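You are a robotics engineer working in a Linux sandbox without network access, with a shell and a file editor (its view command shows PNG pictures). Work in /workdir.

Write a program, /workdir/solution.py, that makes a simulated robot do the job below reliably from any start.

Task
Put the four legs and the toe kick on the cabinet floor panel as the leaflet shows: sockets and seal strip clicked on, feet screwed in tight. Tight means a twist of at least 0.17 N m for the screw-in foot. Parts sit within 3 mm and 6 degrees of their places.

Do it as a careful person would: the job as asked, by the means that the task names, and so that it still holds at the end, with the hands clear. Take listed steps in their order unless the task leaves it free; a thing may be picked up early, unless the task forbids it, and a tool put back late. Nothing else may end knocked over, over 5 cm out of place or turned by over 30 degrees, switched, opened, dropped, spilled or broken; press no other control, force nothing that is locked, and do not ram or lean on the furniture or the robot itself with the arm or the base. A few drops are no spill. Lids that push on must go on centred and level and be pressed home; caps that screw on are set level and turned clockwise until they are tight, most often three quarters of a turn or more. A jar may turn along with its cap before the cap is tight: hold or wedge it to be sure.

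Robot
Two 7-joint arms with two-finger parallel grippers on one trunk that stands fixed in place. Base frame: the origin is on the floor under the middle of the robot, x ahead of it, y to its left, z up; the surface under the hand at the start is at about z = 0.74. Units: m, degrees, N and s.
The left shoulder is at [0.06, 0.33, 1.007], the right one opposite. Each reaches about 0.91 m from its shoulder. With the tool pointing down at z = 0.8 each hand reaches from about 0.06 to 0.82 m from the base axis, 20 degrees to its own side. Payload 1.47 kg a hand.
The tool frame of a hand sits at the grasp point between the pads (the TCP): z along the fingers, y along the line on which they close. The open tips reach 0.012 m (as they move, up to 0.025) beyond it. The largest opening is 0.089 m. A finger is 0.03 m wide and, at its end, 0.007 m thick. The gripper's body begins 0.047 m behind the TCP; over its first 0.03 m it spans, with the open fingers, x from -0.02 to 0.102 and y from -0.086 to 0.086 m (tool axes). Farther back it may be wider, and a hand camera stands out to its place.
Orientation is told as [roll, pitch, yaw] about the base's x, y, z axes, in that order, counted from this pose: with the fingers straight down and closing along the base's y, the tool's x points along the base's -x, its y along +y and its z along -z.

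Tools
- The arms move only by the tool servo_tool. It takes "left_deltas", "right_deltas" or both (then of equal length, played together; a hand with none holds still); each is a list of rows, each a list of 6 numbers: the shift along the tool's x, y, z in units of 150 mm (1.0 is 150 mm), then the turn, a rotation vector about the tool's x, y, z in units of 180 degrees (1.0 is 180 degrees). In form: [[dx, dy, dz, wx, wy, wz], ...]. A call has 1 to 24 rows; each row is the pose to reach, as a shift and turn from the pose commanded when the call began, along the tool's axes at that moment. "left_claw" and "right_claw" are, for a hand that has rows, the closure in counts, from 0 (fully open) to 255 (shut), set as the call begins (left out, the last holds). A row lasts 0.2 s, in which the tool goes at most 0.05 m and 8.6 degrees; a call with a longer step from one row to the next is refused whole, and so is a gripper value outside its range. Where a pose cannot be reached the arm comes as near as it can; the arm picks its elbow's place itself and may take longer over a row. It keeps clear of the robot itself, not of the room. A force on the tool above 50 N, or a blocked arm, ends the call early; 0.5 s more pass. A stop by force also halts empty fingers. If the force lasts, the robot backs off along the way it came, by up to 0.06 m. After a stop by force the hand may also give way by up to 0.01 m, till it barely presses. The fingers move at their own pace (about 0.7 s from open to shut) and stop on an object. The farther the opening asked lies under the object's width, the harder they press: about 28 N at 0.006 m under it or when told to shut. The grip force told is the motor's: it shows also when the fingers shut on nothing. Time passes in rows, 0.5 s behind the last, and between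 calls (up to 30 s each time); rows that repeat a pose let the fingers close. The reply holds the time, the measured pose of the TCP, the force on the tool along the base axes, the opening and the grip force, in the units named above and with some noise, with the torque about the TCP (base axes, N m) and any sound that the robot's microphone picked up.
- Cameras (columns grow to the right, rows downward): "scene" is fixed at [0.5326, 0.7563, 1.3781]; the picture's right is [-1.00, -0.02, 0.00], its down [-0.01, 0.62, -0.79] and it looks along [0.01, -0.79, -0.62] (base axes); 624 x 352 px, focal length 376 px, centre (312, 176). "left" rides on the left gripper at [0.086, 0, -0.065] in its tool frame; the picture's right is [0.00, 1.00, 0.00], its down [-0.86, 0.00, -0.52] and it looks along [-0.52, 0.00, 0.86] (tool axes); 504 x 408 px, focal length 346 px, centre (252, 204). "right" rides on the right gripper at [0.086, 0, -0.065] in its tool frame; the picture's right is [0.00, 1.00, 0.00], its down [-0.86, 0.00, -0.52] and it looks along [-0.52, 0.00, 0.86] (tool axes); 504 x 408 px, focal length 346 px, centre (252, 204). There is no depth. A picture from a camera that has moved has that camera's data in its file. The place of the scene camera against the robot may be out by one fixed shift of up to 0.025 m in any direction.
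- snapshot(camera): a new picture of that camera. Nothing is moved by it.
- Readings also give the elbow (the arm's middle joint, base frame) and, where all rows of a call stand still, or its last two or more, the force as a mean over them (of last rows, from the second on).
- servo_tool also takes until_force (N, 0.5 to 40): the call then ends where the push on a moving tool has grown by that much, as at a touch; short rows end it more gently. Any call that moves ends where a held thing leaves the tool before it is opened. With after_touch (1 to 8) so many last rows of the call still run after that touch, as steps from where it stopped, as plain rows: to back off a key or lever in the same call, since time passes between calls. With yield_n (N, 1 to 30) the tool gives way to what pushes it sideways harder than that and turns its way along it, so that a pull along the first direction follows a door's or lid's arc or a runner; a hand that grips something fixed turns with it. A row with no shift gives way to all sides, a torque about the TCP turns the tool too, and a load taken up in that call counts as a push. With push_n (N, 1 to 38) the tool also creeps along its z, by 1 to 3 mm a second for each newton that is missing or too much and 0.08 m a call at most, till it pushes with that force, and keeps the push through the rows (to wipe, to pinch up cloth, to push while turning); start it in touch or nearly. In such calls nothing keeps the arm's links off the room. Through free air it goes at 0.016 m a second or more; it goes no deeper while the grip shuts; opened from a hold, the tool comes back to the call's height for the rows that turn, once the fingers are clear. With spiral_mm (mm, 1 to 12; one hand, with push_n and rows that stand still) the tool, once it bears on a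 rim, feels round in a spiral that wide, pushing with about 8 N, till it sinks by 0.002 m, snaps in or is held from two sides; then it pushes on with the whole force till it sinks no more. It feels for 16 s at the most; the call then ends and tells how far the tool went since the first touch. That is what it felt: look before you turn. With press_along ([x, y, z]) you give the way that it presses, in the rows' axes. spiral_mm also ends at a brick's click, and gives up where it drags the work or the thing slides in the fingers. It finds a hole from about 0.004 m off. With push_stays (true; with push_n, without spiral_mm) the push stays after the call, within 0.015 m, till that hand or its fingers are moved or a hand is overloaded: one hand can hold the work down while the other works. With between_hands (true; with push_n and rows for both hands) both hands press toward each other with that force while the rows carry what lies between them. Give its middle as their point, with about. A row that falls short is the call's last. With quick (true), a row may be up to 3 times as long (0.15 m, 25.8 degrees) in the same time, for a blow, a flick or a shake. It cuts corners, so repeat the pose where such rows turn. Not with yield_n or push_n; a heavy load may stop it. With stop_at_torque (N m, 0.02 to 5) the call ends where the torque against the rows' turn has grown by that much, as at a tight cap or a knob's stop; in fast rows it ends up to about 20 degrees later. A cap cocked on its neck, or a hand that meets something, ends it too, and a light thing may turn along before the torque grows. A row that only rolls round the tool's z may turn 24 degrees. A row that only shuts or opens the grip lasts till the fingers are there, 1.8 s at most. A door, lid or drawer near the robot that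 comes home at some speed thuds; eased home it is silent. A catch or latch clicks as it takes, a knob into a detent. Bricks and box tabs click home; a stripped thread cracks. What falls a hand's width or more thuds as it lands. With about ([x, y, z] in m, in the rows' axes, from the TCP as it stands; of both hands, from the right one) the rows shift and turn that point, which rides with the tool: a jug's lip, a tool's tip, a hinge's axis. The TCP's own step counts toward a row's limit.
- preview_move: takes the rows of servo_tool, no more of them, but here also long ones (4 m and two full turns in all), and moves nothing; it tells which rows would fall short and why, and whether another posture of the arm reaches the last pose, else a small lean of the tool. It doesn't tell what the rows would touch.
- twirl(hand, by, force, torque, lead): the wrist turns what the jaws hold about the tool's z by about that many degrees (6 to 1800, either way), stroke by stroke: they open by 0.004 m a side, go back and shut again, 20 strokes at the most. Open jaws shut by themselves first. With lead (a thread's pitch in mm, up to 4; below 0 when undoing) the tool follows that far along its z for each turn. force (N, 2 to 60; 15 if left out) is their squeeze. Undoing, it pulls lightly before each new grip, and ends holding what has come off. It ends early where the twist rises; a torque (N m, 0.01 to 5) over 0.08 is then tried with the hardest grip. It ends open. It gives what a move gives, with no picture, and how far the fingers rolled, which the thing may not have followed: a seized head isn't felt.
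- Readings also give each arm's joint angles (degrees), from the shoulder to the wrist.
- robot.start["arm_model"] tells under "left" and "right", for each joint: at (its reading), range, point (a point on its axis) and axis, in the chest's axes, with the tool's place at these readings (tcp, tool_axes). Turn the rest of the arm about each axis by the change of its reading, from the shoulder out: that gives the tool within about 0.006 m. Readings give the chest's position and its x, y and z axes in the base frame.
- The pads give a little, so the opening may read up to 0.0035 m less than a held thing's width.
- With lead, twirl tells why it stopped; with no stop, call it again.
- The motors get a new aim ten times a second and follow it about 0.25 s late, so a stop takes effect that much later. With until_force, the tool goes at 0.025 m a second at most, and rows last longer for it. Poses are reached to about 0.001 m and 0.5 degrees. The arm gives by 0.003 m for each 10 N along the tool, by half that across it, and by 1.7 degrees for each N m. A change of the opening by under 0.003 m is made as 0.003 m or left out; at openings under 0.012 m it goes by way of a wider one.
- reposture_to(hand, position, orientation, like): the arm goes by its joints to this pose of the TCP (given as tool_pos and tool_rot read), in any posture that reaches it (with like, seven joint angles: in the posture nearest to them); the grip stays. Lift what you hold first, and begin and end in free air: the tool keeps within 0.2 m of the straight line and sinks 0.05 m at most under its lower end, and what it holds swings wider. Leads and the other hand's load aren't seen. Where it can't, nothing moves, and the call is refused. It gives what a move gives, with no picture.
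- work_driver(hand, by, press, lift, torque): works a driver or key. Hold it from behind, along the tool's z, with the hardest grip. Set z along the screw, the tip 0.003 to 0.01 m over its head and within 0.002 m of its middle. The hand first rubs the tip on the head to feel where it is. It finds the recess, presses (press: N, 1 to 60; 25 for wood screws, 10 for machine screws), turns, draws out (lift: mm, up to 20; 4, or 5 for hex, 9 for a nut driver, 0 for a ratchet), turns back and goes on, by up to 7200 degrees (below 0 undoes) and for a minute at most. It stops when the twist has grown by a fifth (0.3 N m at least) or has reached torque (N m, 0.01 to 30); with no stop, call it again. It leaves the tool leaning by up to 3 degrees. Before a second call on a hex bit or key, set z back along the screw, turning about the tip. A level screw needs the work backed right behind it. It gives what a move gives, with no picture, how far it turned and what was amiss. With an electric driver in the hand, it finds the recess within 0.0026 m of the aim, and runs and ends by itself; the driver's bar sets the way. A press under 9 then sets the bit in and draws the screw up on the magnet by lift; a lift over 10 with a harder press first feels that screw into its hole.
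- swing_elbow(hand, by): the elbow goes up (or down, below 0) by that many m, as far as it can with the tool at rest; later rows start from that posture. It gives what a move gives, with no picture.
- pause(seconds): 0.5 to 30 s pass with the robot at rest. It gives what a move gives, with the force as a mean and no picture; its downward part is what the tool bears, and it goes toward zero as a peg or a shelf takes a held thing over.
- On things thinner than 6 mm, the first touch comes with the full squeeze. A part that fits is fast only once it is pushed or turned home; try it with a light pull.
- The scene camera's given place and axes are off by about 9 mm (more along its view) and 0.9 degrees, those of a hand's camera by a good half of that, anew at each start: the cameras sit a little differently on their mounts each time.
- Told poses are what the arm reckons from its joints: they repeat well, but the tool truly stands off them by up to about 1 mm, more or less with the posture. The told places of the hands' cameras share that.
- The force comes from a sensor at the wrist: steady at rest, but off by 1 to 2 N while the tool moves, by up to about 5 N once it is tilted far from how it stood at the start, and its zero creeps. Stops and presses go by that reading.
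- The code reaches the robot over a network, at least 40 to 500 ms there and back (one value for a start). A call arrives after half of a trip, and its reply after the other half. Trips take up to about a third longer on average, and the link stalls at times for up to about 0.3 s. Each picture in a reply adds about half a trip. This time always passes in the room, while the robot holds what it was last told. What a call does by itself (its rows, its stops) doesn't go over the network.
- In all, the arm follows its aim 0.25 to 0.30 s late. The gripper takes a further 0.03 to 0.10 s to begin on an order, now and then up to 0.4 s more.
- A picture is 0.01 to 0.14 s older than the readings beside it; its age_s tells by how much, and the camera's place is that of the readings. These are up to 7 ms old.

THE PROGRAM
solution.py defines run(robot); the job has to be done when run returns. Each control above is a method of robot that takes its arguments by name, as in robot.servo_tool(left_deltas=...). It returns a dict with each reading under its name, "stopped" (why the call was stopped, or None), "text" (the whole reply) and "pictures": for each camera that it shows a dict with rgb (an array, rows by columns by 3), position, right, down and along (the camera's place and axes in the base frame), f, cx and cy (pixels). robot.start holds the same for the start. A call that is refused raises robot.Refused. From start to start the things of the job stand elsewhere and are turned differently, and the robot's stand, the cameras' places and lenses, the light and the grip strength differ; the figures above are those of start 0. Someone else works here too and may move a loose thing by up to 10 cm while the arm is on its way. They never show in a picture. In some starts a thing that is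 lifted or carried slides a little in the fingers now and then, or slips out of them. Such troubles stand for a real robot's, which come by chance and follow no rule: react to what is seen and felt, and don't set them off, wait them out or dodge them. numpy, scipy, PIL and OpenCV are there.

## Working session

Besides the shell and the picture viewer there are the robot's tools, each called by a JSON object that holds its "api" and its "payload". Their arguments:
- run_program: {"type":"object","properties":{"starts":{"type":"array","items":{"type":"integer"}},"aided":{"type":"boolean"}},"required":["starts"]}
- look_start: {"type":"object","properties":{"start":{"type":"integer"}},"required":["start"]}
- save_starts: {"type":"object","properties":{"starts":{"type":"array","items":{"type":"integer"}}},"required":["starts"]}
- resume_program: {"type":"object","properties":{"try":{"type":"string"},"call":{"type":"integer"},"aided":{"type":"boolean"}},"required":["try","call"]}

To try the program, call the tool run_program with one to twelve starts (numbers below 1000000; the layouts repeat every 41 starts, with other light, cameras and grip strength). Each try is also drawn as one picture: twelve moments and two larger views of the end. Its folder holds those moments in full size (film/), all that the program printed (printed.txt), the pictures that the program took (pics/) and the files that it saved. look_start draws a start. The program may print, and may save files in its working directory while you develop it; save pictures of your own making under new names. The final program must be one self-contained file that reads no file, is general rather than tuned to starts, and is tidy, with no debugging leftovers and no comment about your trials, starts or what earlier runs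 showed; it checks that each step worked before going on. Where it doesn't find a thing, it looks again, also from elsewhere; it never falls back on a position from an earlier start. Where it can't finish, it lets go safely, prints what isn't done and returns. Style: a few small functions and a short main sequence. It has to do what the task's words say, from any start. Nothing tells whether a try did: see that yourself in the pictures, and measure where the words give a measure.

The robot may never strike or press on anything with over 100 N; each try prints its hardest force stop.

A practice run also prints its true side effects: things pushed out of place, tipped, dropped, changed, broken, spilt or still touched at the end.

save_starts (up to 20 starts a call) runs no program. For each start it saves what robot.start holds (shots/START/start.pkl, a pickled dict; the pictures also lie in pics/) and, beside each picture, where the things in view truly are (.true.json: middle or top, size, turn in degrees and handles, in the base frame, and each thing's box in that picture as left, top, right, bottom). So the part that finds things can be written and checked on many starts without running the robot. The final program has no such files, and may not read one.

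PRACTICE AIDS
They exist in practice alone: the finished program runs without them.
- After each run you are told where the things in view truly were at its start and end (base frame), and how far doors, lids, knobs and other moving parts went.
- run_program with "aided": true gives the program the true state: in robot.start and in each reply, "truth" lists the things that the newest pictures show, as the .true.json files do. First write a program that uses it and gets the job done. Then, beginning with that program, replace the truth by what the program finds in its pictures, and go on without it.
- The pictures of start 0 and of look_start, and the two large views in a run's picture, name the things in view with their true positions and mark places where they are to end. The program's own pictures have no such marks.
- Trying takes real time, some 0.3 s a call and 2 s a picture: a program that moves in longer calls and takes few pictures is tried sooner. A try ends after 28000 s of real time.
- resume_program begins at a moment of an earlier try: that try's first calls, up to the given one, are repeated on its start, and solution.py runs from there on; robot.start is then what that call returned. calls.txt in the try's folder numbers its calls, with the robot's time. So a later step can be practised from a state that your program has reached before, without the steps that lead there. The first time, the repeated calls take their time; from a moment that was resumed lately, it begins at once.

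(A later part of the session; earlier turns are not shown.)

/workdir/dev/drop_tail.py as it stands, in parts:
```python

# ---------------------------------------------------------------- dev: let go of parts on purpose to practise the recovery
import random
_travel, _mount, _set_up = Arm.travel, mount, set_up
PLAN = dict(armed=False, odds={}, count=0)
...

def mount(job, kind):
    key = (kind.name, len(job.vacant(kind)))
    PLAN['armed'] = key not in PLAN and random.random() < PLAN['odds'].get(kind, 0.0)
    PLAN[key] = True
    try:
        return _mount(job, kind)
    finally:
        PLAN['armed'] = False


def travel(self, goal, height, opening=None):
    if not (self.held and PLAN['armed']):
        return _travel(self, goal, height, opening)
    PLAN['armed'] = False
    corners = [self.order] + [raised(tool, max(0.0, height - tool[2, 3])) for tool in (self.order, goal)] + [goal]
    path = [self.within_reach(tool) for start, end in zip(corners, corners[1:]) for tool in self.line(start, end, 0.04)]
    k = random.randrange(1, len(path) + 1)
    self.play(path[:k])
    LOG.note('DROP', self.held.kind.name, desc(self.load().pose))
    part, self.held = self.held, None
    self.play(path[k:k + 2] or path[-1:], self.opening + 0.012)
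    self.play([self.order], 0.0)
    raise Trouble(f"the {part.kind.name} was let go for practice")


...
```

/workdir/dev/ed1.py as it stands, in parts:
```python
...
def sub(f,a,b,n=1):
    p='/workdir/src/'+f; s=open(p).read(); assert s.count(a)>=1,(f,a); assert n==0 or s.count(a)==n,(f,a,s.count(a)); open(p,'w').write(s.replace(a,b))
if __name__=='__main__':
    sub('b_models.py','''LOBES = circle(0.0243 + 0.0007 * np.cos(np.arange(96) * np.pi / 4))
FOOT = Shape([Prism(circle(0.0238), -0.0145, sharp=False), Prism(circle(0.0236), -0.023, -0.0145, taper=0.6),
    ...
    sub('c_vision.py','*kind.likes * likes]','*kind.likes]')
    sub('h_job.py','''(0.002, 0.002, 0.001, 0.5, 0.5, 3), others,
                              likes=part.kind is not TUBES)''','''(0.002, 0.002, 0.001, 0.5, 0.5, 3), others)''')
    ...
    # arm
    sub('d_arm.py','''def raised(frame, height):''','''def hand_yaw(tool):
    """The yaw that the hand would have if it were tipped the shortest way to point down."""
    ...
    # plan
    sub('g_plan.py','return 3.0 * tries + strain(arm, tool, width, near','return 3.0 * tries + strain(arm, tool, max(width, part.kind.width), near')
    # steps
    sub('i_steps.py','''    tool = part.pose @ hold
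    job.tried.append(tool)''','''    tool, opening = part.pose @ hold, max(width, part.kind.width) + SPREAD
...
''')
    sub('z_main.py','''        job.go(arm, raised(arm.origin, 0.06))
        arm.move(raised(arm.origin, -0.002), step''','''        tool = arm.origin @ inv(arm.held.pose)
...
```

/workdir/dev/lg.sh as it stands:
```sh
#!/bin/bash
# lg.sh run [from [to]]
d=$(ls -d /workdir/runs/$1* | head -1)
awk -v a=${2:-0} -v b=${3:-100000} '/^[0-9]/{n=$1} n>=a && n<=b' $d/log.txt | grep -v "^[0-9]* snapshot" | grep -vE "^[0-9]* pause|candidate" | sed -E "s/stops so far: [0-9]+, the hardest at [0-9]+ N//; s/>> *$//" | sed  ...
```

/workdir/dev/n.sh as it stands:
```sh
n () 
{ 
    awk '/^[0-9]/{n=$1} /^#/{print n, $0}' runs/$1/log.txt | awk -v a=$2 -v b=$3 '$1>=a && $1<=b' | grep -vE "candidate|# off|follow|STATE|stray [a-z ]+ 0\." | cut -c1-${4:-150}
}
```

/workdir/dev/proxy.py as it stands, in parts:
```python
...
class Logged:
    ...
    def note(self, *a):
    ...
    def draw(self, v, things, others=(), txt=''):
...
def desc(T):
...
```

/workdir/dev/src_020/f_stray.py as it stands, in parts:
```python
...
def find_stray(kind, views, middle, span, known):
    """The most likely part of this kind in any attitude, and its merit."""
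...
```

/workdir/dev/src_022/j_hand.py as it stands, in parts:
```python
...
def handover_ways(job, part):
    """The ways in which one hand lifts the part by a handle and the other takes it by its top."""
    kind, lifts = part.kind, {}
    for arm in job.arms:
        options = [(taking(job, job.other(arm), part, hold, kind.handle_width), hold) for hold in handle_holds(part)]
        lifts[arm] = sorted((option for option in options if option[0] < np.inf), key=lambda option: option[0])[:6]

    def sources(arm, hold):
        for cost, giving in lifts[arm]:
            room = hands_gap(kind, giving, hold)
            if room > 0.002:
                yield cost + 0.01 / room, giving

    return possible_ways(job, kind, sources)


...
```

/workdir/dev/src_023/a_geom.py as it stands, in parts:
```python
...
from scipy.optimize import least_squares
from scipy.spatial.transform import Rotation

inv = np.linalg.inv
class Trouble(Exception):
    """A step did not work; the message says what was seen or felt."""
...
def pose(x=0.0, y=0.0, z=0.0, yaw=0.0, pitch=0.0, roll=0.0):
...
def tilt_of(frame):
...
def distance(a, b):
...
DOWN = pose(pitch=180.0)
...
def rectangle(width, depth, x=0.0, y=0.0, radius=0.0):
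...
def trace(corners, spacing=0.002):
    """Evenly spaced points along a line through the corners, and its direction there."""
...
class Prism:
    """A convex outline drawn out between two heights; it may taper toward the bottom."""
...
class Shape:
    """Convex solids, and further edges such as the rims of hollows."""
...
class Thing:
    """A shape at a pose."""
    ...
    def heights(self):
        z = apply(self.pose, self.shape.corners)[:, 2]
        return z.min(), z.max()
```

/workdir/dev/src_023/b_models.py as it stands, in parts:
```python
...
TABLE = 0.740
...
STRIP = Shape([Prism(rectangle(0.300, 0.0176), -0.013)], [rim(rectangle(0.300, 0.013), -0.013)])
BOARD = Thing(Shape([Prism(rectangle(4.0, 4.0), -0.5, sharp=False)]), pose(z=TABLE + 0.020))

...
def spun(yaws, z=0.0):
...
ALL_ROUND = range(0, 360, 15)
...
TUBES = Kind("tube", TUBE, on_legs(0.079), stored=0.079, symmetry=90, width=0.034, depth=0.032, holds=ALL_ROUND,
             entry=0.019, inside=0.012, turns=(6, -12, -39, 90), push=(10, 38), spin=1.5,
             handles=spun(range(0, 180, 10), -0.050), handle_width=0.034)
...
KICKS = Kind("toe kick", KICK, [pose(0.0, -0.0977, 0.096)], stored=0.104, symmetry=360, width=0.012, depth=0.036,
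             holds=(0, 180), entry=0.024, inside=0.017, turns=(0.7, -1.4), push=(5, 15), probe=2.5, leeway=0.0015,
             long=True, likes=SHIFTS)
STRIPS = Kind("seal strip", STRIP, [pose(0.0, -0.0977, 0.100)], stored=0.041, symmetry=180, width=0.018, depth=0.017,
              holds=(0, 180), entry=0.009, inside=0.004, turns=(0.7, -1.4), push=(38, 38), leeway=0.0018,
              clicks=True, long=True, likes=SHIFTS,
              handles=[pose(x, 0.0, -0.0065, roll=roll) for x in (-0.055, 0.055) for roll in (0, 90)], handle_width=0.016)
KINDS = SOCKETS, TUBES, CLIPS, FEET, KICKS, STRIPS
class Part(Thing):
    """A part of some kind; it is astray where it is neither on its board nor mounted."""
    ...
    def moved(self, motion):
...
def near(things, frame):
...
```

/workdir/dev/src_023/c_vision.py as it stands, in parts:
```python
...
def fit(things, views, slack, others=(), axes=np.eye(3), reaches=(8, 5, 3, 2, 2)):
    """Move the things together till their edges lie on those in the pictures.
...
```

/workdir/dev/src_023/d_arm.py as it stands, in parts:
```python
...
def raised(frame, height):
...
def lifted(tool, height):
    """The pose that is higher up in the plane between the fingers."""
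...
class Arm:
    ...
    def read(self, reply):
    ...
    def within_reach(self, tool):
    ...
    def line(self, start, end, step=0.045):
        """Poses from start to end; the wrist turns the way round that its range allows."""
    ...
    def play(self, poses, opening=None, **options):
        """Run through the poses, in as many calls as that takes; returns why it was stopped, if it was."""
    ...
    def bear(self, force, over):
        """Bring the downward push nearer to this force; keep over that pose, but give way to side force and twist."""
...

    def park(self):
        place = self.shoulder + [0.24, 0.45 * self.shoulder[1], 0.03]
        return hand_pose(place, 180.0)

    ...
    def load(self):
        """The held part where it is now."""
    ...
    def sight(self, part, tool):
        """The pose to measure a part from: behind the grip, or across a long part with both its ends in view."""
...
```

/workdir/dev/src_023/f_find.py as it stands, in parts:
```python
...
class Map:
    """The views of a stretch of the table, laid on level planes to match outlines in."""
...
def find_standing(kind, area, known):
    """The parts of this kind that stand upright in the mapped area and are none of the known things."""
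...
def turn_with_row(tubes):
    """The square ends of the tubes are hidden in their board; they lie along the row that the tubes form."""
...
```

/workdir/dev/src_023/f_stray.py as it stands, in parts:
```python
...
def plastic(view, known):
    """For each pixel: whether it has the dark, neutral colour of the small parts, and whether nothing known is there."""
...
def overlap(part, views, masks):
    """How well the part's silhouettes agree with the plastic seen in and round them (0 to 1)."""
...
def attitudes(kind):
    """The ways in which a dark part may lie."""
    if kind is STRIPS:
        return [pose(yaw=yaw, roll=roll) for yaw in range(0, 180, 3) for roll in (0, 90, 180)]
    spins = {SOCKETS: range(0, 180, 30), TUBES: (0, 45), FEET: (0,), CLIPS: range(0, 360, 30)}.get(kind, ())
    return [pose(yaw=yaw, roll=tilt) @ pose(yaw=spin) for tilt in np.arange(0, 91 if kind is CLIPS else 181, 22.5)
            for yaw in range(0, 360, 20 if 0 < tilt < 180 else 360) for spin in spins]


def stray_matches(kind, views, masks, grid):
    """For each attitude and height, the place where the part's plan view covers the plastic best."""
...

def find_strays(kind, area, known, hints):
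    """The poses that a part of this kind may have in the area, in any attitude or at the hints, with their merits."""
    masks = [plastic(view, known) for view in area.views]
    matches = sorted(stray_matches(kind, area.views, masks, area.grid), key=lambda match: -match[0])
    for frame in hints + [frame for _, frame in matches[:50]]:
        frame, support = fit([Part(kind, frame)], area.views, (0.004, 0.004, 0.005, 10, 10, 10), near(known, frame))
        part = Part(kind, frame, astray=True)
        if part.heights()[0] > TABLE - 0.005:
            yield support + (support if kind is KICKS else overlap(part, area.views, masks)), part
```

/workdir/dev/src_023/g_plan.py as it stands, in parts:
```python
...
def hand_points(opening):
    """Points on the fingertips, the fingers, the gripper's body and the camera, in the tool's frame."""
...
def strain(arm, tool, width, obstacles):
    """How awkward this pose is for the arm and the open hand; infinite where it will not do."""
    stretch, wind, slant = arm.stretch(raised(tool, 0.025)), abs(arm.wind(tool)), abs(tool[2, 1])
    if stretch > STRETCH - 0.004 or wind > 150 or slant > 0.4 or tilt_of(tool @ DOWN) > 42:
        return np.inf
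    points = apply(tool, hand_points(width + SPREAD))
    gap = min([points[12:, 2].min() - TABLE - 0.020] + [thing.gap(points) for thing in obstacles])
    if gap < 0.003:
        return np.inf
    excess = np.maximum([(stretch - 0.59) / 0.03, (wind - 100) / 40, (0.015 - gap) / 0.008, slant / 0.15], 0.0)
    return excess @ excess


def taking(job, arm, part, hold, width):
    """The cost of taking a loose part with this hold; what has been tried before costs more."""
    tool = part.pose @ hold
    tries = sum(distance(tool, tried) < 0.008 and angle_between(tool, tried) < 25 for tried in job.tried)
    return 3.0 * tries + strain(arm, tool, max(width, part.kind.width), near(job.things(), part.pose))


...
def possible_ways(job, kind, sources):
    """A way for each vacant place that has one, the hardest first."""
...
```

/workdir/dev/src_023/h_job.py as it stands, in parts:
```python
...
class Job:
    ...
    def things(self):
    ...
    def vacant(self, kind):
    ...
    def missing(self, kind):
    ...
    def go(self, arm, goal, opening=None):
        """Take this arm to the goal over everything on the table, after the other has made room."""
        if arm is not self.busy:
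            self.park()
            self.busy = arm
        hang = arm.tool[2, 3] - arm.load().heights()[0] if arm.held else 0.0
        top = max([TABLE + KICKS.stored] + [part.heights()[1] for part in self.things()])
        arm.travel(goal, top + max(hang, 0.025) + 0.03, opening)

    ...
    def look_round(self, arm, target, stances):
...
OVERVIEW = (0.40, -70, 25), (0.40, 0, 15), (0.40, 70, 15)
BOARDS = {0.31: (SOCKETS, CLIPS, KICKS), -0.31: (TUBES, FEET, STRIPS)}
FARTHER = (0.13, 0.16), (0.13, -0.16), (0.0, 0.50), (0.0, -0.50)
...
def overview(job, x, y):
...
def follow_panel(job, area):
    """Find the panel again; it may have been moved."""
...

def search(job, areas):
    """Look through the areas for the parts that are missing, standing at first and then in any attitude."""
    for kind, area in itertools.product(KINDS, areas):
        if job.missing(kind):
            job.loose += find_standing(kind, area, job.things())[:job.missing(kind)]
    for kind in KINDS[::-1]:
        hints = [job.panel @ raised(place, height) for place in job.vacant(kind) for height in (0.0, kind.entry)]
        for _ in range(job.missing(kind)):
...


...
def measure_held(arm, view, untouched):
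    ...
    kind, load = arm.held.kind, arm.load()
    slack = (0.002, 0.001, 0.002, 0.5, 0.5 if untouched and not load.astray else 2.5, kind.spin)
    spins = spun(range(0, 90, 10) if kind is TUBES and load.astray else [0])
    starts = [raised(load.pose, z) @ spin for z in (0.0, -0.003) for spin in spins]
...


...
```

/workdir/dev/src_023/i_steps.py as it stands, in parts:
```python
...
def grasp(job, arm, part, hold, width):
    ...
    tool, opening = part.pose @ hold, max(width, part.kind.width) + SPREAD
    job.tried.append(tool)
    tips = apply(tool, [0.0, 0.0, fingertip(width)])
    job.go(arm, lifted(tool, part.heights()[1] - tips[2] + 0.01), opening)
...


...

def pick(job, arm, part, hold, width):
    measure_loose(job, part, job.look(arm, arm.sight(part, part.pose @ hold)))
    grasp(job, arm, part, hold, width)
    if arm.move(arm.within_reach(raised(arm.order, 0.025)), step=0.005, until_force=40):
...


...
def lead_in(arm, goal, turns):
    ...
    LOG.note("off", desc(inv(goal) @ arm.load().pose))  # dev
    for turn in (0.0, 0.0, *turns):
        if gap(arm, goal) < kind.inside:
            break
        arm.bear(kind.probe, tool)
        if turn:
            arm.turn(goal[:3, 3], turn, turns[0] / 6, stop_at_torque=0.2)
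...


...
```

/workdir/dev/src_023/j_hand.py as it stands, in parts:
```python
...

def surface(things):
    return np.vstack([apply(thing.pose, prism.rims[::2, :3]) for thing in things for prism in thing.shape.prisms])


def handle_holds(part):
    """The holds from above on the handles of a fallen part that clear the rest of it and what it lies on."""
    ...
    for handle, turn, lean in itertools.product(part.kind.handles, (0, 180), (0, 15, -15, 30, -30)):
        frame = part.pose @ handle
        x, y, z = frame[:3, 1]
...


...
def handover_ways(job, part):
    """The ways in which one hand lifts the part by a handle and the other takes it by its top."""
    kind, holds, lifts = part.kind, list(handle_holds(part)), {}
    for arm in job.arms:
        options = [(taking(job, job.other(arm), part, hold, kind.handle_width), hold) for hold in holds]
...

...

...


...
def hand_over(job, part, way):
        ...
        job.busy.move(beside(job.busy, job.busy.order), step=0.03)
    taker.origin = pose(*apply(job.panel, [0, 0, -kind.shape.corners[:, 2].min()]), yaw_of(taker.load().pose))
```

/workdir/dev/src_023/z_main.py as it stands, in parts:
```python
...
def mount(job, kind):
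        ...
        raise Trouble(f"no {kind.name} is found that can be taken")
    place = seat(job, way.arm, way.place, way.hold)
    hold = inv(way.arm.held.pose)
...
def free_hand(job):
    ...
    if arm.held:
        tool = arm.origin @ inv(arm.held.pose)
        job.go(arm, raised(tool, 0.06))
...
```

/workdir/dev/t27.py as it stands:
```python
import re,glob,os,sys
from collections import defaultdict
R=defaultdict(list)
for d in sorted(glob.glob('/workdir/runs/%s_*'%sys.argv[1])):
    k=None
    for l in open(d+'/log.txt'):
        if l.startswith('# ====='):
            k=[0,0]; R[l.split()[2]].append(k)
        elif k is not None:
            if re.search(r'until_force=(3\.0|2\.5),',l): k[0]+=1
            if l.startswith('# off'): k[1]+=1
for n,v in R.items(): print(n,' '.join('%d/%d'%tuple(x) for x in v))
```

```bash
cd /workdir; W=130 dev/lg.sh 023_start12 399 406; python3 dev/t27.py 022 | head -3;  python3 dev/t27.py 023 | head -3
```

```text
399 until_force=3.0,L=6 t=654.7 | [0.4493,-0.0615,0.7995] [-0.4,-0.5,89.3] [0.3,-0.3,-0.6] [0.09,0.0,0.01] 0.0423 >> row 5: TOUCH;
# off [0.0 0.3 9.5 | 0.2 -0.0 0.0]
400 L=4 t=656.1 | [0.4494,-0.0614,0.7994] [-0.3,-0.4,89.2] [-2.6,3.1,7.1] [0.08,0.15,-0.06] 0.0423
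# off [-0.1 0.4 9.4 | 0.1 -0.1 -0.1]
401 L=2 t=657.1 | [0.4492,-0.0611,0.7991] [-0.6,-0.2,89.1] [0.4,-0.4,4.5] [0.01,-0.01,-0.08] 0.0423
# off [-0.4 0.2 9.1 | 0.4 -0.3 -0.2]
402 L=2 t=658.2 | [0.4493,-0.0609,0.7979] [-0.5,-0.3,89.0] [1.3,-0.3,5.1] [0.06,-0.04,-0.09] 0.0423
403 stop_at_torque=0.2,L=6 t=659.6 | [0.449,-0.0609,0.7981] [-0.9,-0.2,89.2] [0.4,-0.3,0.2] [0.08,-0.02,-0.15] 0.0423 >> row 5: th
# off [-0.6 0.0 8.1 | 0.7 -0.3 -0.1]
404 L=4 t=661.0 | [0.4491,-0.0611,0.7977] [-0.9,-0.3,89.2] [-2.0,2.0,6.6] [0.16,0.08,-0.13] 0.0423
405 stop_at_torque=0.2,L=12 t=663.2 | [0.4491,-0.0613,0.7979] [-0.8,-0.5,88.3] [0.0,-0.4,0.6] [0.09,0.03,0.16] 0.0423 >> row 7: th
# off [-0.2 0.2 7.9 | 0.6 0.0 -1.0]
406 L=2 t=664.2 | [0.4491,-0.0609,0.8038] [-0.8,-0.5,88.0] [0.1,-0.4,-0.8] [0.07,0.04,0.01] 0.0423
socket 1/5 1/2 1/3 1/5 1/4 6/30 1/3 1/5 1/3 1/3 1/5 1/5 1/2 1/5 4/18 1/4 1/4 1/3 1/2 1/5 1/5 1/6 1/3 1/5 0/0 1/2 1/3 1/3 1/4 1/2 1/5 1/3 1/4 1/3 1/2 1/3 0/0 1/4 1/4 1/3 1/2 1/4 1/4 1/3 1/4 1/3 1/4 1/2 1/2 1/5
tube 1/2 1/6 1/4 1/4 1/2 1/2 1/2 1/2 1/3 1/2 1/5 1/4 1/6 1/6 1/3 1/3 1/2 1/4 1/6 1/4 1/5 1/5 1/2 1/3 1/3 1/3 1/4 1/2 1/6 1/5 1/2 1/2 1/3 1/2 1/6 1/2 1/5 28/140 1/3 8/40 1/2 1/3 1/2 1/2 1/2 1/3 1/6 1/2
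clip 1/2 1/2 1/2 1/2 1/2 1/2 1/2 1/2 1/2 1/2 1/2 1/2 1/3 1/2 1/3 1/2 1/2 1/2 1/3 1/2 1/2 0/0 1/2
socket 1/4 1/4 1/2 1/4 1/4 1/2 1/3 1/4 0/0 1/4 1/3 0/0 8/38 1/4 1/3 1/3 1/3 1/5 1/3 6/27 1/5 1/4 1/4 1/3 1/3 5/22 0/0 1/3 1/4 1/5 1/5 1/2 1/3 1/4 1/4 1/4 1/4 1/2 1/3 1/2 1/2 1/5 0/0 0/0 1/2 0/0 1/3 0/0 0/0 0/0 1/5 1/3 0/0 7/35 0/0 1/2
tube 0/0 1/2 0/0 0/0 1/4 0/0 1/3 1/3 1/2 0/0 1/5 1/2 0/0 0/0 1/4 1/4 1/2 1/2 1/4 1/2 1/3 1/4 1/3 1/2 0/0 1/6 1/2 0/0 15/81 1/2 1/2 0/0 1/6 0/0 0/0 0/0 1/6 1/4 0/0 1/2 0/0 0/0 1/2 1/4 1/2 0/0 0/0 1/2 1/2 0/0 1/5
handover 1/4 1/2 0/0 1/4 28/140 1/2 1/5 8/40 0/0 0/0 0/0 1/4 1/4 1/5 1/5 1/4 1/2
```

```bash
cd /workdir; . dev/n.sh; echo "-- 4"; n 023_start4 210 345; echo "-- 0"; n 023_start0 329 520; n 023_start0 975 1060; echo "-- 22"; n 023_start22 313 447;  python3 dev/t27.py 023 | tail -3
```

```text
-- 4
210 # DROP tube [454.0 -163.8 937.9 | 0.0 -0.1 179.7]
212 # TROUBLE the tube was let go for practice
244 # ===== tube left cost 1.9 [447.4 -152.8 819.8 | 0.0 0.0 -179.7] -> [105.0 -55.0 79.0 | 0.0 0.0 -90.0] lean 0
247 # loose tube [-0.5 -0.1 0.1 | 0.1 -0.1 -0.0] 0.24
247 # TROUBLE the tube is not where it was
278 # ===== tube left cost 1.7 [452.1 -166.7 820.5 | 0.0 0.0 0.7] -> [105.0 -55.0 79.0 | 0.0 0.0 90.0] lean 0
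283 # loose tube [0.7 1.5 0.1 | 0.7 -0.4 -0.3] 0.35
291 # held-wide 0.2 0.49 [10.3 4.5 9.5 | 0.5 -0.9 -10.1]
291 # held-wide 0.49 0.39 [-5.6 -4.4 -1.3 | 4.0 -3.9 -0.0]
291 # held tube in tool [-7.7 -1.3 -16.1 | 0.1 0.0 45.1] moved [6.6 4.4 9.2 | -0.2 -0.1 -0.2] 0.49
291 # panel [510.8 -59.5 758.3 | 0.0 -0.0 -90.5] 0.73
291 # mate [0.0 -0.1 -0.0 | -0.0 -0.0 -0.0] 0.81
314 # panel [510.5 -59.5 758.4 | 0.0 -0.0 -90.5] 0.7
314 # mate [-0.2 -0.1 -0.0 | -0.0 -0.0 -0.1] 0.79
314 # check tube [-1.9 -3.0 1.6 | -1.6 -1.0 -0.0] 0.12
314 # TROUBLE the tube is not seen in its place
345 # stray tube 1.56 [572.0 -126.5 774.6 | 89.0 -55.8 143.7] 89
345 # ===== handover tube left cost 2.7 [572.0 -126.5 774.6 | 89.0 -55.8 143.7] [13.8 7.9 -54.1 | -0.0 -75.5 30.0] [-0.0 0.0 -7.6 | 180.0 0.0 120.0]
-- 0
329 # DROP tube [626.3 -179.5 949.2 | 0.4 0.1 179.0]
331 # TROUBLE the tube was let go for practice
363 # ===== tube right cost 0.6 [599.4 -204.9 817.9 | 0.0 0.0 -66.4] -> [105.0 -55.0 79.0 | 0.0 0.0 0.0] lean 0
368 # loose tube [-0.3 -1.8 -0.1 | -0.0 0.0 0.1] 0.32
376 # held-wide 0.07 0.14 [2.3 0.4 -20.1 | 0.0 0.3 0.0]
376 # held-wide 0.07 0.17 [-0.8 0.3 8.2 | -0.1 -14.0 -0.2]
376 # held tube in tool [0.5 0.6 -6.2 | 0.2 -0.1 179.8] moved [0.1 -0.6 -0.1 | -0.0 0.0 -0.0] 0.07
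376 # TROUBLE the tube is not seen between the fingers
410 # stray tube 1.43 [591.5 -213.1 812.7 | 39.6 4.5 6.6] 40
410 # ===== tube right cost 1.2 [591.5 -213.1 812.7 | 39.6 4.5 6.6] -> [105.0 -55.0 79.0 | 0.0 0.0 -90.0] lean 0
415 # loose tube [0.3 0.5 -0.0 | -0.2 0.0 -0.5] 0.84
424 # held tube in tool [0.5 0.4 -7.3 | 2.7 -0.9 -75.0] moved [0.8 2.4 0.5 | -2.8 -0.6 0.0] 0.81
424 # panel [589.0 -8.5 758.8 | 0.0 -0.0 -91.8] 0.81
424 # mate [-0.4 -0.3 -0.0 | 0.0 0.0 0.0] 0.83
441 # panel [588.7 -8.5 758.7 | 0.0 -0.0 -91.8] 0.78
441 # mate [-0.2 -0.1 -0.0 | -0.0 -0.0 -0.0] 0.88
441 # check tube [0.5 0.2 -0.3 | 0.0 0.2 0.1] 0.93
441 # ===== tube right cost 0.1 [613.1 -236.4 819.9 | -0.0 -0.0 -0.4] -> [105.0 100.0 79.0 | 0.0 0.0 90.0] lean 0
444 # loose tube [-0.4 3.0 0.2 | 0.0 -0.0 0.1] 0.21
444 # TROUBLE the tube is not where it was
475 # ===== tube right cost 0.4 [613.7 -227.0 818.5 | 0.0 0.0 -0.3] -> [105.0 100.0 79.0 | 0.0 0.0 90.0] lean 0
480 # loose tube [-0.4 0.3 -0.0 | -0.0 -0.0 -0.0] 0.89
488 # held tube in tool [0.8 0.9 -9.2 | -0.1 -0.3 119.8] moved [-0.4 -1.1 1.5 | 0.0 -0.2 0.3] 0.87
488 # panel [588.5 -8.6 759.0 | 0.0 -0.0 -91.8] 0.75
488 # mate [-0.2 0.0 -0.1 | 0.0 0.0 -0.0] 0.85
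505 # panel [588.5 -8.5 758.9 | 0.0 -0.1 -91.8] 0.72
505 # mate [-0.2 0.0 -0.0 | 0.0 0.0 -0.0] 0.89
505 # check tube [-0.0 0.1 -0.6 | 0.0 0.0 0.0] 0.91
505 # ===== clip left cost 1.2 [661.8 213.6 777.0 | 0.0 0.0 -94.3] -> [105.0 -55.0 40.0 | 0.0 0.0 0.0] lean 0
510 # loose clip [0.1 0.5 0.2 | -0.0 0.0 -0.2] 0.77
518 # held-wide 0.51 0.58 [0.4 0.3 0.6 | 0.0 0.1 -0.0]
518 # held-wide 0.51 0.39 [-7.3 -6.8 -4.2 | 5.0 -5.0 -0.2]
518 # held clip in tool [0.1 0.7 9.9 | 0.2 0.0 -135.0] moved [0.6 -0.4 -0.3 | -0.1 0.1 0.0] 0.51
518 # panel [590.0 -8.5 759.5 | 0.0 0.1 -91.9] 0.71
518 # mate [0.3 -0.1 -0.0 | 0.0 0.0 -0.0] 0.85
975 # stray foot 1.41 [722.1 -299.6 757.3 | 177.0 2.1 11.6] 176
975 # ===== handover foot left cost 3.3 [722.1 -299.6 757.3 | 177.0 2.1 11.6] [-6.0 7.2 -51.1 | 0.0 33.6 -50.0] [-0.0 -0.0 -1.2 | -180.0 0.0 -135.0]
980 # loose foot [0.1 0.2 -0.5 | -0.9 1.7 -1.2] 0.62
1002 # held-wide 0.27 0.27 [0.0 0.0 -0.0 | 0.0 -0.0 0.0]
1002 # held-wide 0.27 0.26 [-1.5 -1.7 -5.5 | 12.6 -12.1 -0.7]
1002 # held foot in tool [0.2 0.4 0.6 | 0.3 0.5 51.1] moved [0.8 0.0 -0.9 | -0.5 0.4 -6.0] 0.27
1002 # TROUBLE the foot is not seen between the fingers
1035 # ===== foot right cost 0.1 [586.8 -10.9 798.5 | 0.0 -0.0 0.5] -> [-105.0 -55.0 117.0 | 0.0 0.0 -150.0] lean 0
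1038 # loose foot [-1.6 -1.1 3.6 | -0.2 1.2 0.3] 0.72
1046 # held foot in tool [0.6 0.1 -1.9 | -0.3 -1.2 179.3] moved [0.4 -0.6 0.8 | 0.1 -1.2 0.9] 0.67
1046 # panel [588.6 -8.3 759.1 | -0.0 -0.0 -91.8] 0.7
1046 # mate [-0.1 0.1 -0.0 | 0.0 0.0 0.0] 0.68
1058 # panel [588.6 -8.3 759.1 | -0.0 -0.1 -91.9] 0.66
1058 # mate [0.2 -0.1 -0.0 | -0.0 -0.0 -0.0] 0.38
1058 # check foot [-0.6 -0.3 -0.1 | 0.0 -0.0 0.1] 0.74
1058 # ----- screw right 0 120
-- 22
313 # DROP tube [495.6 0.3 937.9 | -0.4 -0.3 178.0]
315 # TROUBLE the tube was let go for practice
356 # stray tube 1.05 [437.8 94.0 765.6 | 93.7 -45.6 -4.8] 93
389 # ===== tube right cost 1.9 [742.6 -126.9 819.4 | 0.0 -0.0 0.7] -> [105.0 100.0 79.0 | 0.0 0.0 90.0] lean 7
392 # loose tube [-0.2 -0.2 -0.1 | -0.0 -0.0 0.0] 0.79
400 # held tube in tool [1.7 -0.8 -6.5 | 1.6 6.9 -165.1] moved [-0.3 0.8 0.4 | 0.1 0.1 -0.1] 0.8
400 # panel [604.3 96.2 758.4 | -0.0 0.0 178.1] 0.6
400 # mate [0.0 0.0 -0.0 | 0.0 0.0 -0.0] 0.55
415 # panel [604.0 97.2 758.0 | 0.0 0.0 178.1] 0.73
415 # mate [0.0 0.6 -0.0 | 0.0 -0.0 -0.0] 0.61
415 # check tube [-0.0 -0.3 0.1 | 0.1 -0.1 -0.1] 0.9
415 # TROUBLE no tube is found that can be taken
447 # stray tube 1.27 [490.4 -84.6 756.1 | 124.9 5.5 5.3] 125
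447 # ===== handover tube left cost 2.6 [490.4 -84.6 756.1 | 124.9 5.5 5.3] [0.0 16.4 -51.4 | -0.0 85.1 -90.0] [-0.0 0.0 -7.6 | 180.0 0.0 180.0]
foot 1/2 0/0 1/2 0/0 0/0 1/2 1/2 1/2 1/2 0/0 1/2 0/0 1/2 1/2 0/0 0/0 0/0 0/0 0/0 1/2 0/0 0/0 0/0 0/0 0/0 0/0 1/2 1/2 0/0 8/41 1/2 1/2 1/2 1/2 0/0 1/2 1/2 0/0 1/2 0/0 1/2 0/0 1/2 1/2 1/2 1/2 1/2
toe 1/2 1/2 1/2 1/2 1/2 1/2
seal 0/0 0/0 1/2 0/0 1/2 0/0 1/2 0/0 1/2 0/0 0/0 0/0 0/0 1/5
```

```bash
cd /workdir; . dev/n.sh; n 023_start6 993 1290 | grep -vE "panel|mate"; ls runs/023_start6/fit_1[0-2]* | tr '\n' ' '; python3 dev/tile.py 4 1.0 runs/023_start0/fit_1002*held.jpg runs/023_start6/fit_1031*  runs/023_start6/fit_10[67]*loose.jpg runs/023_start6/fit_11[01]*loose.jpg runs/023_start6/fit_11[45]*loose.jpg runs/023_start6/fit_11[56]*held.jpg runs/023_start6/fit_1179*check.jpg runs/023_start6/fit_1284*check.jpg
```

```text
993 # DROP seal strip [608.8 -322.6 915.1 | 0.2 0.2 12.8]
995 # TROUBLE the seal strip was let go for practice
1026 # ===== seal strip right cost 1.0 [602.5 -282.3 777.6 | 0.0 -0.0 12.9] -> [0.0 -97.7 100.0 | 0.0 0.0 180.0] lean 0
1031 # loose seal strip [-71.9 1.0 -0.1 | -0.0 0.0 -0.0] 0.54
1031 # TROUBLE the seal strip is not where it was
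1063 # ===== seal strip right cost 1.0 [602.7 -282.3 777.5 | 0.0 -0.0 12.8] -> [0.0 -97.7 100.0 | 0.0 0.0 180.0] lean 0
1068 # loose seal strip [1.2 1.1 -0.2 | 0.0 -0.0 0.0] 0.61
1074 # TROUBLE the seal strip slipped out of the fingers
1105 # ===== seal strip right cost 3.9 [601.0 -284.0 777.6 | 0.0 -0.0 13.2] -> [0.0 -97.7 100.0 | 0.0 0.0 180.0] lean 21
1110 # loose seal strip [-0.7 0.9 -0.2 | 0.0 0.0 0.0] 0.69
1114 # TROUBLE the fingers shut to 0.000 m on the seal strip
1145 # ===== seal strip right cost 1.0 [602.3 -334.4 773.0 | 0.0 0.0 15.2] -> [0.0 -97.7 100.0 | 0.0 0.0 180.0] lean 0
1150 # loose seal strip [-2.0 0.1 -0.1 | 0.0 0.0 -0.0] 0.75
1158 # held seal strip moved [0.0 -0.0 -8.7 | 0.0 -0.0 -0.0] 0.87 0.52
1179 # check seal strip [0.0 1.7 0.2 | 0.3 -0.1 -0.1] 0.9
1179 # MEND seal strip False [0.0 1.7 0.2 | 0.3 -0.1 -0.1]
1214 # check seal strip [-2.4 0.4 -0.7 | -1.9 -1.0 -1.0] 0.65
1214 # MEND seal strip False [-2.4 0.4 -0.7 | -1.9 -1.0 -1.0]
1249 # check seal strip [2.1 1.8 -0.4 | -1.7 -1.3 -1.0] 0.58
1249 # MEND seal strip False [2.1 1.8 -0.4 | -1.7 -1.3 -1.0]
1284 # check seal strip [-6.9 1.2 -0.4 | -0.2 -0.1 0.0] 0.65
1284 # MEND seal strip False [-6.9 1.2 -0.4 | -0.2 -0.1 0.0]
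1284 # TROUBLE the seal strip does not sit right in its place
runs/023_start6/fit_1031_094_loose.jpg runs/023_start6/fit_1068_095_loose.jpg runs/023_start6/fit_1110_096_loose.jpg runs/023_start6/fit_1150_097_loose.jpg runs/023_start6/fit_1158_098_held.jpg runs/023_start6/fit_1158_099_panel.jpg runs/023_start6/fit_1179_100_panel.jpg runs/023_start6/fit_1179_101_check.jpg runs/023_start6/fit_1214_102_panel.jpg runs/023_start6/fit_1214_103_check.jpg runs/023_start6/fit_1249_104_panel.jpg runs/023_start6/fit_1249_105_check.jpg runs/023_start6/fit_1284_106_panel.jpg runs/023_start6/fit_1284_107_check.jpg 
```

View /workdir/dev/m.png

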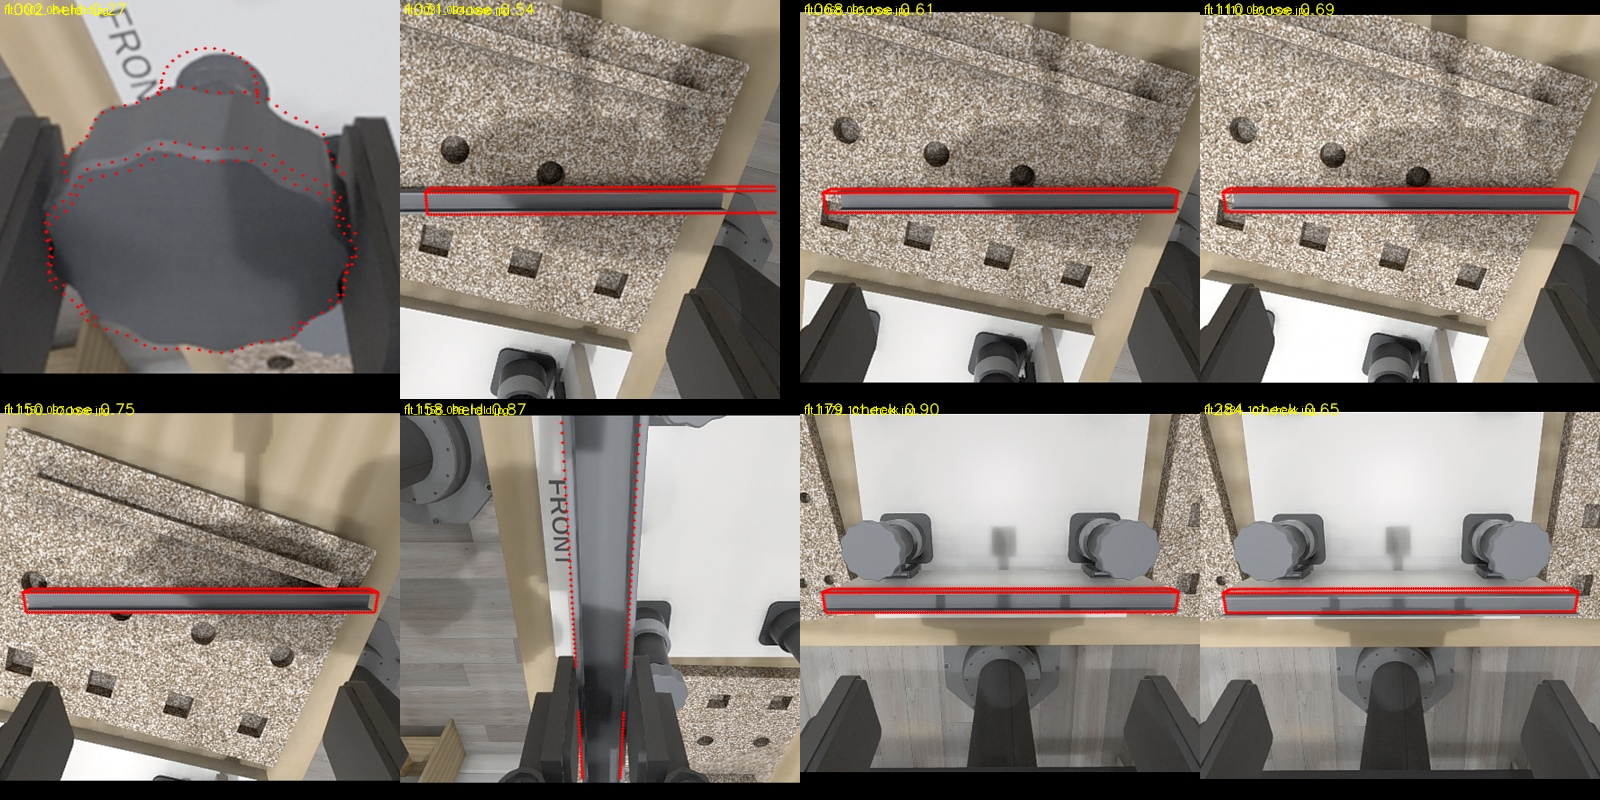

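```bash
cd /workdir; grep -H "slipped out" runs/0{11,12,14,15,19,20,21,22,23}_*/printed.txt 2>/dev/null | sed 's/runs.//; s/.printed.txt:.*: the//; s/slipped.*//' | tr '\n' ';'; echo; python3 - <<'EOF'
import glob,re,numpy as np
from collections import defaultdict
R=defaultdict(list)
for d in glob.glob('/workdir/runs/022_*')+glob.glob('/workdir/runs/023_*'):
    ok=True
    for l in open(d+'/log.txt'):
        if 'TROUBLE' in l: ok=False
        if l.startswith('# STATE'): ok=True
        m=re.match(r'# (loose|held|check) ([a-z ]+?) (\[|in tool|moved).*\] ([0-9.]+)',l)
        if m and ok: R[m[1],m[2]].append(float(m[4]))
for k in sorted(R): print(k,len(R[k]),np.sort(R[k])[:7],np.median(R[k]))
EOF
```

```text
022_start0 foot ;022_start21 socket ;022_start5 socket ;022_start6 tube ;023_start6 seal strip ;023_start8 socket ;023_start8 socket ;
('check', 'clip') 34 [0.71 0.71 0.71 0.71 0.72 0.73 0.73] 0.76
('check', 'foot') 103 [0.29 0.43 0.43 0.45 0.45 0.46 0.48] 0.63
('check', 'seal strip') 10 [0.87 0.91 0.91 0.91 0.91 0.93 0.94] 0.92
('check', 'socket') 86 [0.66 0.66 0.69 0.7  0.71 0.71 0.71] 0.82
('check', 'toe kick') 16 [0.65 0.68 0.72 0.73 0.76 0.76 0.76] 0.775
('check', 'tube') 68 [0.59 0.65 0.68 0.68 0.68 0.69 0.7 ] 0.825
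('held', 'clip') 33 [0.44 0.47 0.48 0.49 0.51 0.51 0.52] 0.59
('held', 'foot') 52 [0.42 0.52 0.53 0.54 0.56 0.56 0.56] 0.61
('held', 'seal strip') 9 [0.72 0.75 0.76 0.78 0.79 0.86 0.88] 0.79
('held', 'socket') 85 [0.45 0.5  0.51 0.52 0.53 0.53 0.54] 0.62
('held', 'toe kick') 15 [0.4  0.43 0.47 0.48 0.53 0.55 0.55] 0.59
('held', 'tube') 73 [0.55 0.58 0.6  0.61 0.62 0.62 0.63] 0.77
('loose', 'clip') 38 [0.62 0.7  0.7  0.72 0.73 0.73 0.73] 0.77
('loose', 'foot') 67 [0.17 0.32 0.34 0.35 0.35 0.36 0.37] 0.5
('loose', 'seal strip') 15 [0.8  0.83 0.85 0.88 0.89 0.9  0.9 ] 0.9
('loose', 'socket') 95 [0.63 0.65 0.65 0.66 0.66 0.66 0.66] 0.77
('loose', 'toe kick') 15 [0.77 0.79 0.81 0.83 0.83 0.84 0.86] 0.89
('loose', 'tube') 86 [0.21 0.51 0.61 0.63 0.63 0.63 0.64] 0.81
```

```bash
cd /workdir; cat > dev/ed2.py <<'EOF'
import sys; sys.path.insert(0,'/workdir/dev')
from ed1 import sub
def cut(f,a,b,new):
    p='/workdir/src/'+f; s=open(p).read(); i=s.index(a); j=s.index(b,i) if b else len(s); open(p,'w').write(s[:i]+new+s[j:])
if __name__=='__main__':
    sub('a_geom.py','from scipy.spatial.transform','from scipy.spatial.distance import cdist\nfrom scipy.spatial.transform')
    sub('a_geom.py','''        return z.min(), z.max()
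''','''        return z.min(), z.max()

    def middle(self):
        return apply(self.pose, (self.shape.corners.min(0) + self.shape.corners.max(0)) / 2)


def surface(things):
    return np.vstack([apply(thing.pose, prism.rims[::2, :3]) for thing in things for prism in thing.shape.prisms])
''')
    sub('b_models.py','''BOARD = Thing''','''CHANNEL = Shape([Prism(rectangle(0.300, 0.0176), -0.004, sharp=False)]
                + [Prism(rectangle(0.300, 0.0023, y=y), -0.013, sharp=False) for y in (-0.00765, 0.00765)],
                [trace(np.array([[-0.13, y, -0.004], [0.13, y, -0.004]])) for y in (-0.0065, 0.0065)])
BOARD = Thing''')
    # arm
    cut('d_arm.py','    def travel','    def park','''    def travel(self, corners, opening=None):
        """Go through free air by way of these poses."""
        path = [self.within_reach(tool) for start, end in zip([self.order] + corners, corners)
                for tool in self.line(start, end)]
        stopped = self.play(path, opening)
        if stopped:
            raise Trouble(f"the {self.side} arm was stopped: {stopped}")

''')
    # stray
    cut('f_stray.py','def find_strays',None,'''def find_stray(kind, areas, known, hints):
    """The likeliest pose of a part of this kind, in any attitude or at one of the hints; returns its merit too."""
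    found = [(0.0, None)]
    for area in areas:
        masks = [plastic(view, known) for view in area.views]
        matches = sorted(stray_matches(kind, area.views, masks, area.grid), key=lambda match: -match[0])
        standing = [part.pose for part in find_standing(kind, area, known)]
        for frame in hints + standing + [frame for _, frame in matches[:50]]:
            frame, support = fit([Part(kind, frame)], area.views, (0.004, 0.004, 0.005, 10, 10, 10), near(known, frame))
            part = Part(kind, frame, astray=True)
            if part.heights()[0] > TABLE - 0.005:
                found.append((support + (support if kind is KICKS else overlap(part, area.views, masks)), part))
    return max(found, key=lambda stray: stray[0])


def turn_channel(strip, views):
    """The seal strip's pose, rolled so that its channel is where the pictures show it, or else out of sight."""
    def support(frame):
        return fit([Thing(CHANNEL, frame)], views, (0.0003, 0.0003, 0.0003, 0.1, 0.1, 0.1), reaches=(2, 2))[1] or 0.3

    return max(strip, strip @ pose(z=-0.013, roll=180.0), key=support)


''')
    sub('f_stray.py','for roll in (0, 90, 180)]','for roll in (0, 90)]')
    # plan
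    sub('g_plan.py','''    gap = min([points[12:, 2].min() - TABLE - 0.020] + [thing.gap(points) for thing in obstacles])
''','''    swept = np.vstack([points + height * (lifted(tool, 1.0) - tool)[:3, 3] for height in (0.0, 0.02, 0.04)]
                      if slant > 0.05 else [points])
    gap = min([points[12:, 2].min() - TABLE - 0.020] + [thing.gap(swept) for thing in obstacles])
''')
    sub('g_plan.py','''def taking(job''','''def low_way(arm, goal, things):
    """Poses that carry the held part over to the goal, clear of the things and no higher than it needs to be."""
    scenery, carried = surface(things), np.vstack([hand_points(arm.opening), surface([arm.held])[::3]])
    path = [arm.order] + arm.line(arm.order, raised(goal, (arm.order - goal)[2, 3]), 0.03)
    lifts = []
    for points in (apply(tool, carried) for tool in path):
        ground = np.where(cdist(points[:, :2], scenery[:, :2]) < 0.03, scenery[:, 2], TABLE + 0.038).max(1)
        lifts.append((ground - points[:, 2]).max() + 0.015)
    rows = np.arange(len(path))
    lifts = (lifts - 0.03 * np.maximum(np.abs(rows - rows[:, None]) - 1, 0)).max(1)
    return [raised(tool, lift) for tool, lift in zip(path, lifts)]


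def open_spot(job, arm):
    """The pose of the tool that lays the held part down in the middle of the panel, as it hangs now."""
    def cost(tool):
        points = surface([arm.held.moved(tool)])
        crowded = min(thing.gap(points) for thing in job.things()) < 0.01
        return min(strain(arm, tool, arm.opening, job.things()), 50.0) + 100.0 * crowded

    base = pose(*arm.load().middle()[:2], arm.load().heights()[0])
    return min((job.panel @ pose(y=0.02, yaw=yaw) @ inv(base) @ arm.tool for yaw in ALL_ROUND), key=cost)


def taking(job''')
    # job
    cut('h_job.py','        hang = arm.tool','    def park','''        height = max([TABLE + KICKS.stored] + [part.heights()[1] for part in self.things()]) + 0.055
        high_way = [raised(tool, max(0.0, height - tool[2, 3])) for tool in (arm.order, goal)]
        arm.travel((low_way(arm, goal, self.things()) if arm.held else high_way) + [goal], opening)

''')
    sub('h_job.py','''BOARDS = {''','''CLOSE_UP = (0.27, -110, -5), (0.27, 0, 25), (0.27, 110, -5)
BOARDS = {''')
    cut('h_job.py','def search(job','# ----------------------------------------------------------------','''def inspect(job, part):
    """Look from close by how a stray part lies; returns it, if it is really there."""
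    kind, middle = part.kind, part.middle()
    views = job.look_round(job.arms[int(middle[1] < 0.0)], middle, CLOSE_UP)
    merit, part = find_stray(kind, [Map(views, middle, 0.20 if kind.long else 0.08)], job.things(), [part.pose])
    LOG.note("inspect", kind.name, round(merit, 2), part and desc(part.pose), part and round(tilt_of(part.pose)))  # dev
    if merit < 1.15:
        return None
    if kind is STRIPS:
        part.pose = turn_channel(part.pose, views)
        LOG.note("channel", desc(part.pose))  # dev
    [LOG.draw(view, [part], [], "inspect %.2f" % merit) for view in views]  # dev
    return part


def search(job, areas):
    """Look through the areas for the parts that are missing."""
    for kind in KINDS[::-1]:
        hints = [job.panel @ raised(place, height) for place in job.vacant(kind) for height in (0.0, kind.entry)]
        mistaken = []
        while job.missing(kind) and len(mistaken) < 3:
            merit, guess = find_stray(kind, areas, job.things() + mistaken, hints)
            LOG.note("stray", kind.name, round(merit, 2), guess and desc(guess.pose), guess and round(tilt_of(guess.pose)))  # dev
            if merit < 0.9:
                break
            part = inspect(job, guess)
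            (job.loose if part else mistaken).append(part or guess)


def undisturbed(job, part, before):
    """Whether a part stands where one stood before, and no hand has been at it."""
    return (any(distance(part.pose, old.pose) < 0.003 and not old.astray for old in before)
            and all(distance(part.pose, tool) > 0.04 for tool in job.tried))


def take_stock(job):
    """Find the panel and all loose parts: on their boards, or wherever they have got to."""
    before, job.loose = job.loose, []
    areas = [overview(job, 0.0, 0.0)]
    follow_panel(job, areas[0])
    for y, kinds in sorted(BOARDS.items(), key=lambda board: -board[0] * job.busy.shoulder[1]):
        areas.append(overview(job, 0.0, y))
        for kind in filter(job.missing, kinds):
            found = find_standing(kind, areas[-1], job.things())
            job.loose += [part for part in found if not job.tried or undisturbed(job, part, before)][:job.missing(kind)]
    turn_with_row([part for part in job.loose if part.kind is TUBES])
    search(job, areas)
    for x, y in FARTHER:
        if any(map(job.missing, KINDS)):
            search(job, [overview(job, x, y)])


''')
    sub('h_job.py','''    slack = (0.002, 0.001, 0.002, 0.5, 0.5 if untouched and not load.astray else 2.5, kind.spin)
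''','''    slack = (0.002, 0.001, 0.002, 2.5 if load.astray else 0.5, 0.5 if untouched and not load.astray else 2.5, kind.spin)
''')
    # steps
    sub('i_steps.py','''    job.tried.append(tool)
''','')
    sub('i_steps.py','''def pick(job, arm, part, hold, width):
''','''def pick(job, arm, part, hold, width):
    job.tried.append(part.pose @ hold)
''')
    sub('i_steps.py','''    for turn in (0.0, 0.0, *turns):
        if gap(arm, goal) < kind.inside:
            break
        arm.bear(kind.probe, tool)
''','''    touch = gap(arm, goal)
    for turn in (0.0, 0.0, *turns, 0.0):
        if gap(arm, goal) < kind.inside:
            break
        sinking = gap(arm, goal) < touch - 0.001
        arm.bear(max(kind.probe, sinking * kind.push[0] / 2), tool)
''')
    # handover
    cut('j_hand.py','def surface','def handle_holds','')
    cut('j_hand.py','def handle_holds','        frame = part.pose @ handle','''def holds_from_above(part, handles, width):
    """The holds on these handles of a fallen part that clear the rest of it and what it lies on."""
    for handle, turn, lean in itertools.product(handles, (0, 180), (0, 15, -15, 30, -30)):
''')
    sub('j_hand.py','''    kind, holds, lifts = part.kind, list(handle_holds(part)), {}
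''','''    kind, lifts = part.kind, {}
    holds = list(holds_from_above(part, kind.handles, kind.handle_width))
''')
    cut('j_hand.py','    taker.origin =',None,'''

def lift_anyhow(job, part):
    """Lift a part by whatever hold there is room for; returns whether there was one."""
    kind = part.kind
    grips = (kind.handles, kind.handle_width), (spun(kind.holds, -kind.depth / 2), kind.width)
    options = [(taking(job, arm, part, hold, width), arm, hold, width) for handles, width in grips
               for hold in holds_from_above(part, handles, width) for arm in job.arms]
    cost, arm, hold, width = min(options, key=lambda option: option[0], default=(np.inf, None, None, 0.0))
    if cost < np.inf:
        pick(job, arm, part, hold, width)
    return cost < np.inf


''')
    cut('z_main.py','def mount','    place = seat','''def direct_ways(job, kind, parts):
    return possible_ways(job, kind, lambda arm, hold: [(taking(job, arm, part, hold, kind.width), part) for part in parts])


def fetch(job, kind):
    """Get a part of this kind into a hand that can put it in its place, one that has gone astray first."""
    parts = [part for part in job.loose if part.kind is kind]
    for group in [[part] for part in parts if part.astray] + [[part for part in parts if not part.astray]]:
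        if ways := direct_ways(job, kind, group):
            way = ways[0]
            LOG.note("=====", kind.name, way.arm.side, "cost %.1f" % way.cost, desc(way.source.pose), "->", desc(way.place), "lean", round(tilt_of(way.hold @ DOWN)))  # dev
            pick(job, way.arm, way.source, way.hold, kind.width)
            return way
        for part in (part for part in group if part.astray):
            if ways := handover_ways(job, part):
                way = ways[-1]  # dev
                LOG.note("===== handover", kind.name, way.arm.side, "cost %.1f" % way.cost, desc(part.pose), desc(way.source), desc(way.hold))  # dev
                hand_over(job, part, ways[-1])
                return ways[-1]
            if lift_anyhow(job, part):
                raise Trouble(f"the {kind.name} lay too close to other things and is put down in the open")
    raise Trouble(f"no {kind.name} is found that can be taken")


def mount(job, kind):
    """Bring one part of this kind to its place; returns it."""
    way = fetch(job, kind)
''')
    sub('z_main.py','tool = arm.origin @ inv(arm.held.pose)','tool = open_spot(job, arm) if arm.held.astray else arm.origin @ inv(arm.held.pose)')
EOF
python3 dev/ed2.py; sed -n '/^def hand_over/,$p' src/j_hand.py | head -30; tail -c 300 src/f_stray.py | cat -A | tail -4
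python3 - <<'EOF'
import re
p='/workdir/dev/drop_tail.py'; s=open(p).read()
a=s.index('def travel'); b=s.index('    k = random')
s=s[:a]+'''def travel(self, corners, opening=None):
    if not (self.held and PLAN['armed']):
        return _travel(self, corners, opening)
    PLAN['armed'] = False
    path = [self.within_reach(tool) for start, end in zip([self.order] + corners, corners) for tool in self.line(start, end)]
'''+s[b:]
open(p,'w').write(s)
EOF
```

```text
def hand_over(job, part, way):
    kind, taker, giver = part.kind, way.arm, job.other(way.arm)
    pick(job, giver, part, way.source, kind.handle_width)
    giving = inv(giver.held.pose)
    frame = meeting(taker, giving, way.hold)[1]
    job.go(giver, beside(giver, frame @ giving))
    try:
        taker.move(beside(taker, frame @ way.hold), opening=kind.width + SPREAD)
        giver.reach(frame @ giving)
        taker.reach(frame @ way.hold @ pose(z=-0.10))
        pass_across(giver, taker, giver.load().pose @ way.hold)
    finally:
        job.busy = taker if taker.held else giver
        idle = job.other(job.busy)
        idle.move(beside(idle, idle.order), step=0.03)
        idle.move(idle.park())
        idle.unwind()
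        job.busy.move(beside(job.busy, job.busy.order), step=0.03)


def lift_anyhow(job, part):
    """Lift a part by whatever hold there is room for; returns whether there was one."""
    kind = part.kind
    grips = (kind.handles, kind.handle_width), (spun(kind.holds, -kind.depth / 2), kind.width)
    options = [(taking(job, arm, part, hold, width), arm, hold, width) for handles, width in grips
               for hold in holds_from_above(part, handles, width) for arm in job.arms]
    cost, arm, hold, width = min(options, key=lambda option: option[0], default=(np.inf, None, None, 0.0))
    if cost < np.inf:
        pick(job, arm, part, hold, width)
    return cost < np.inf
$
    return max(strip, strip @ pose(z=-0.013, roll=180.0), key=support)$
$
$
```

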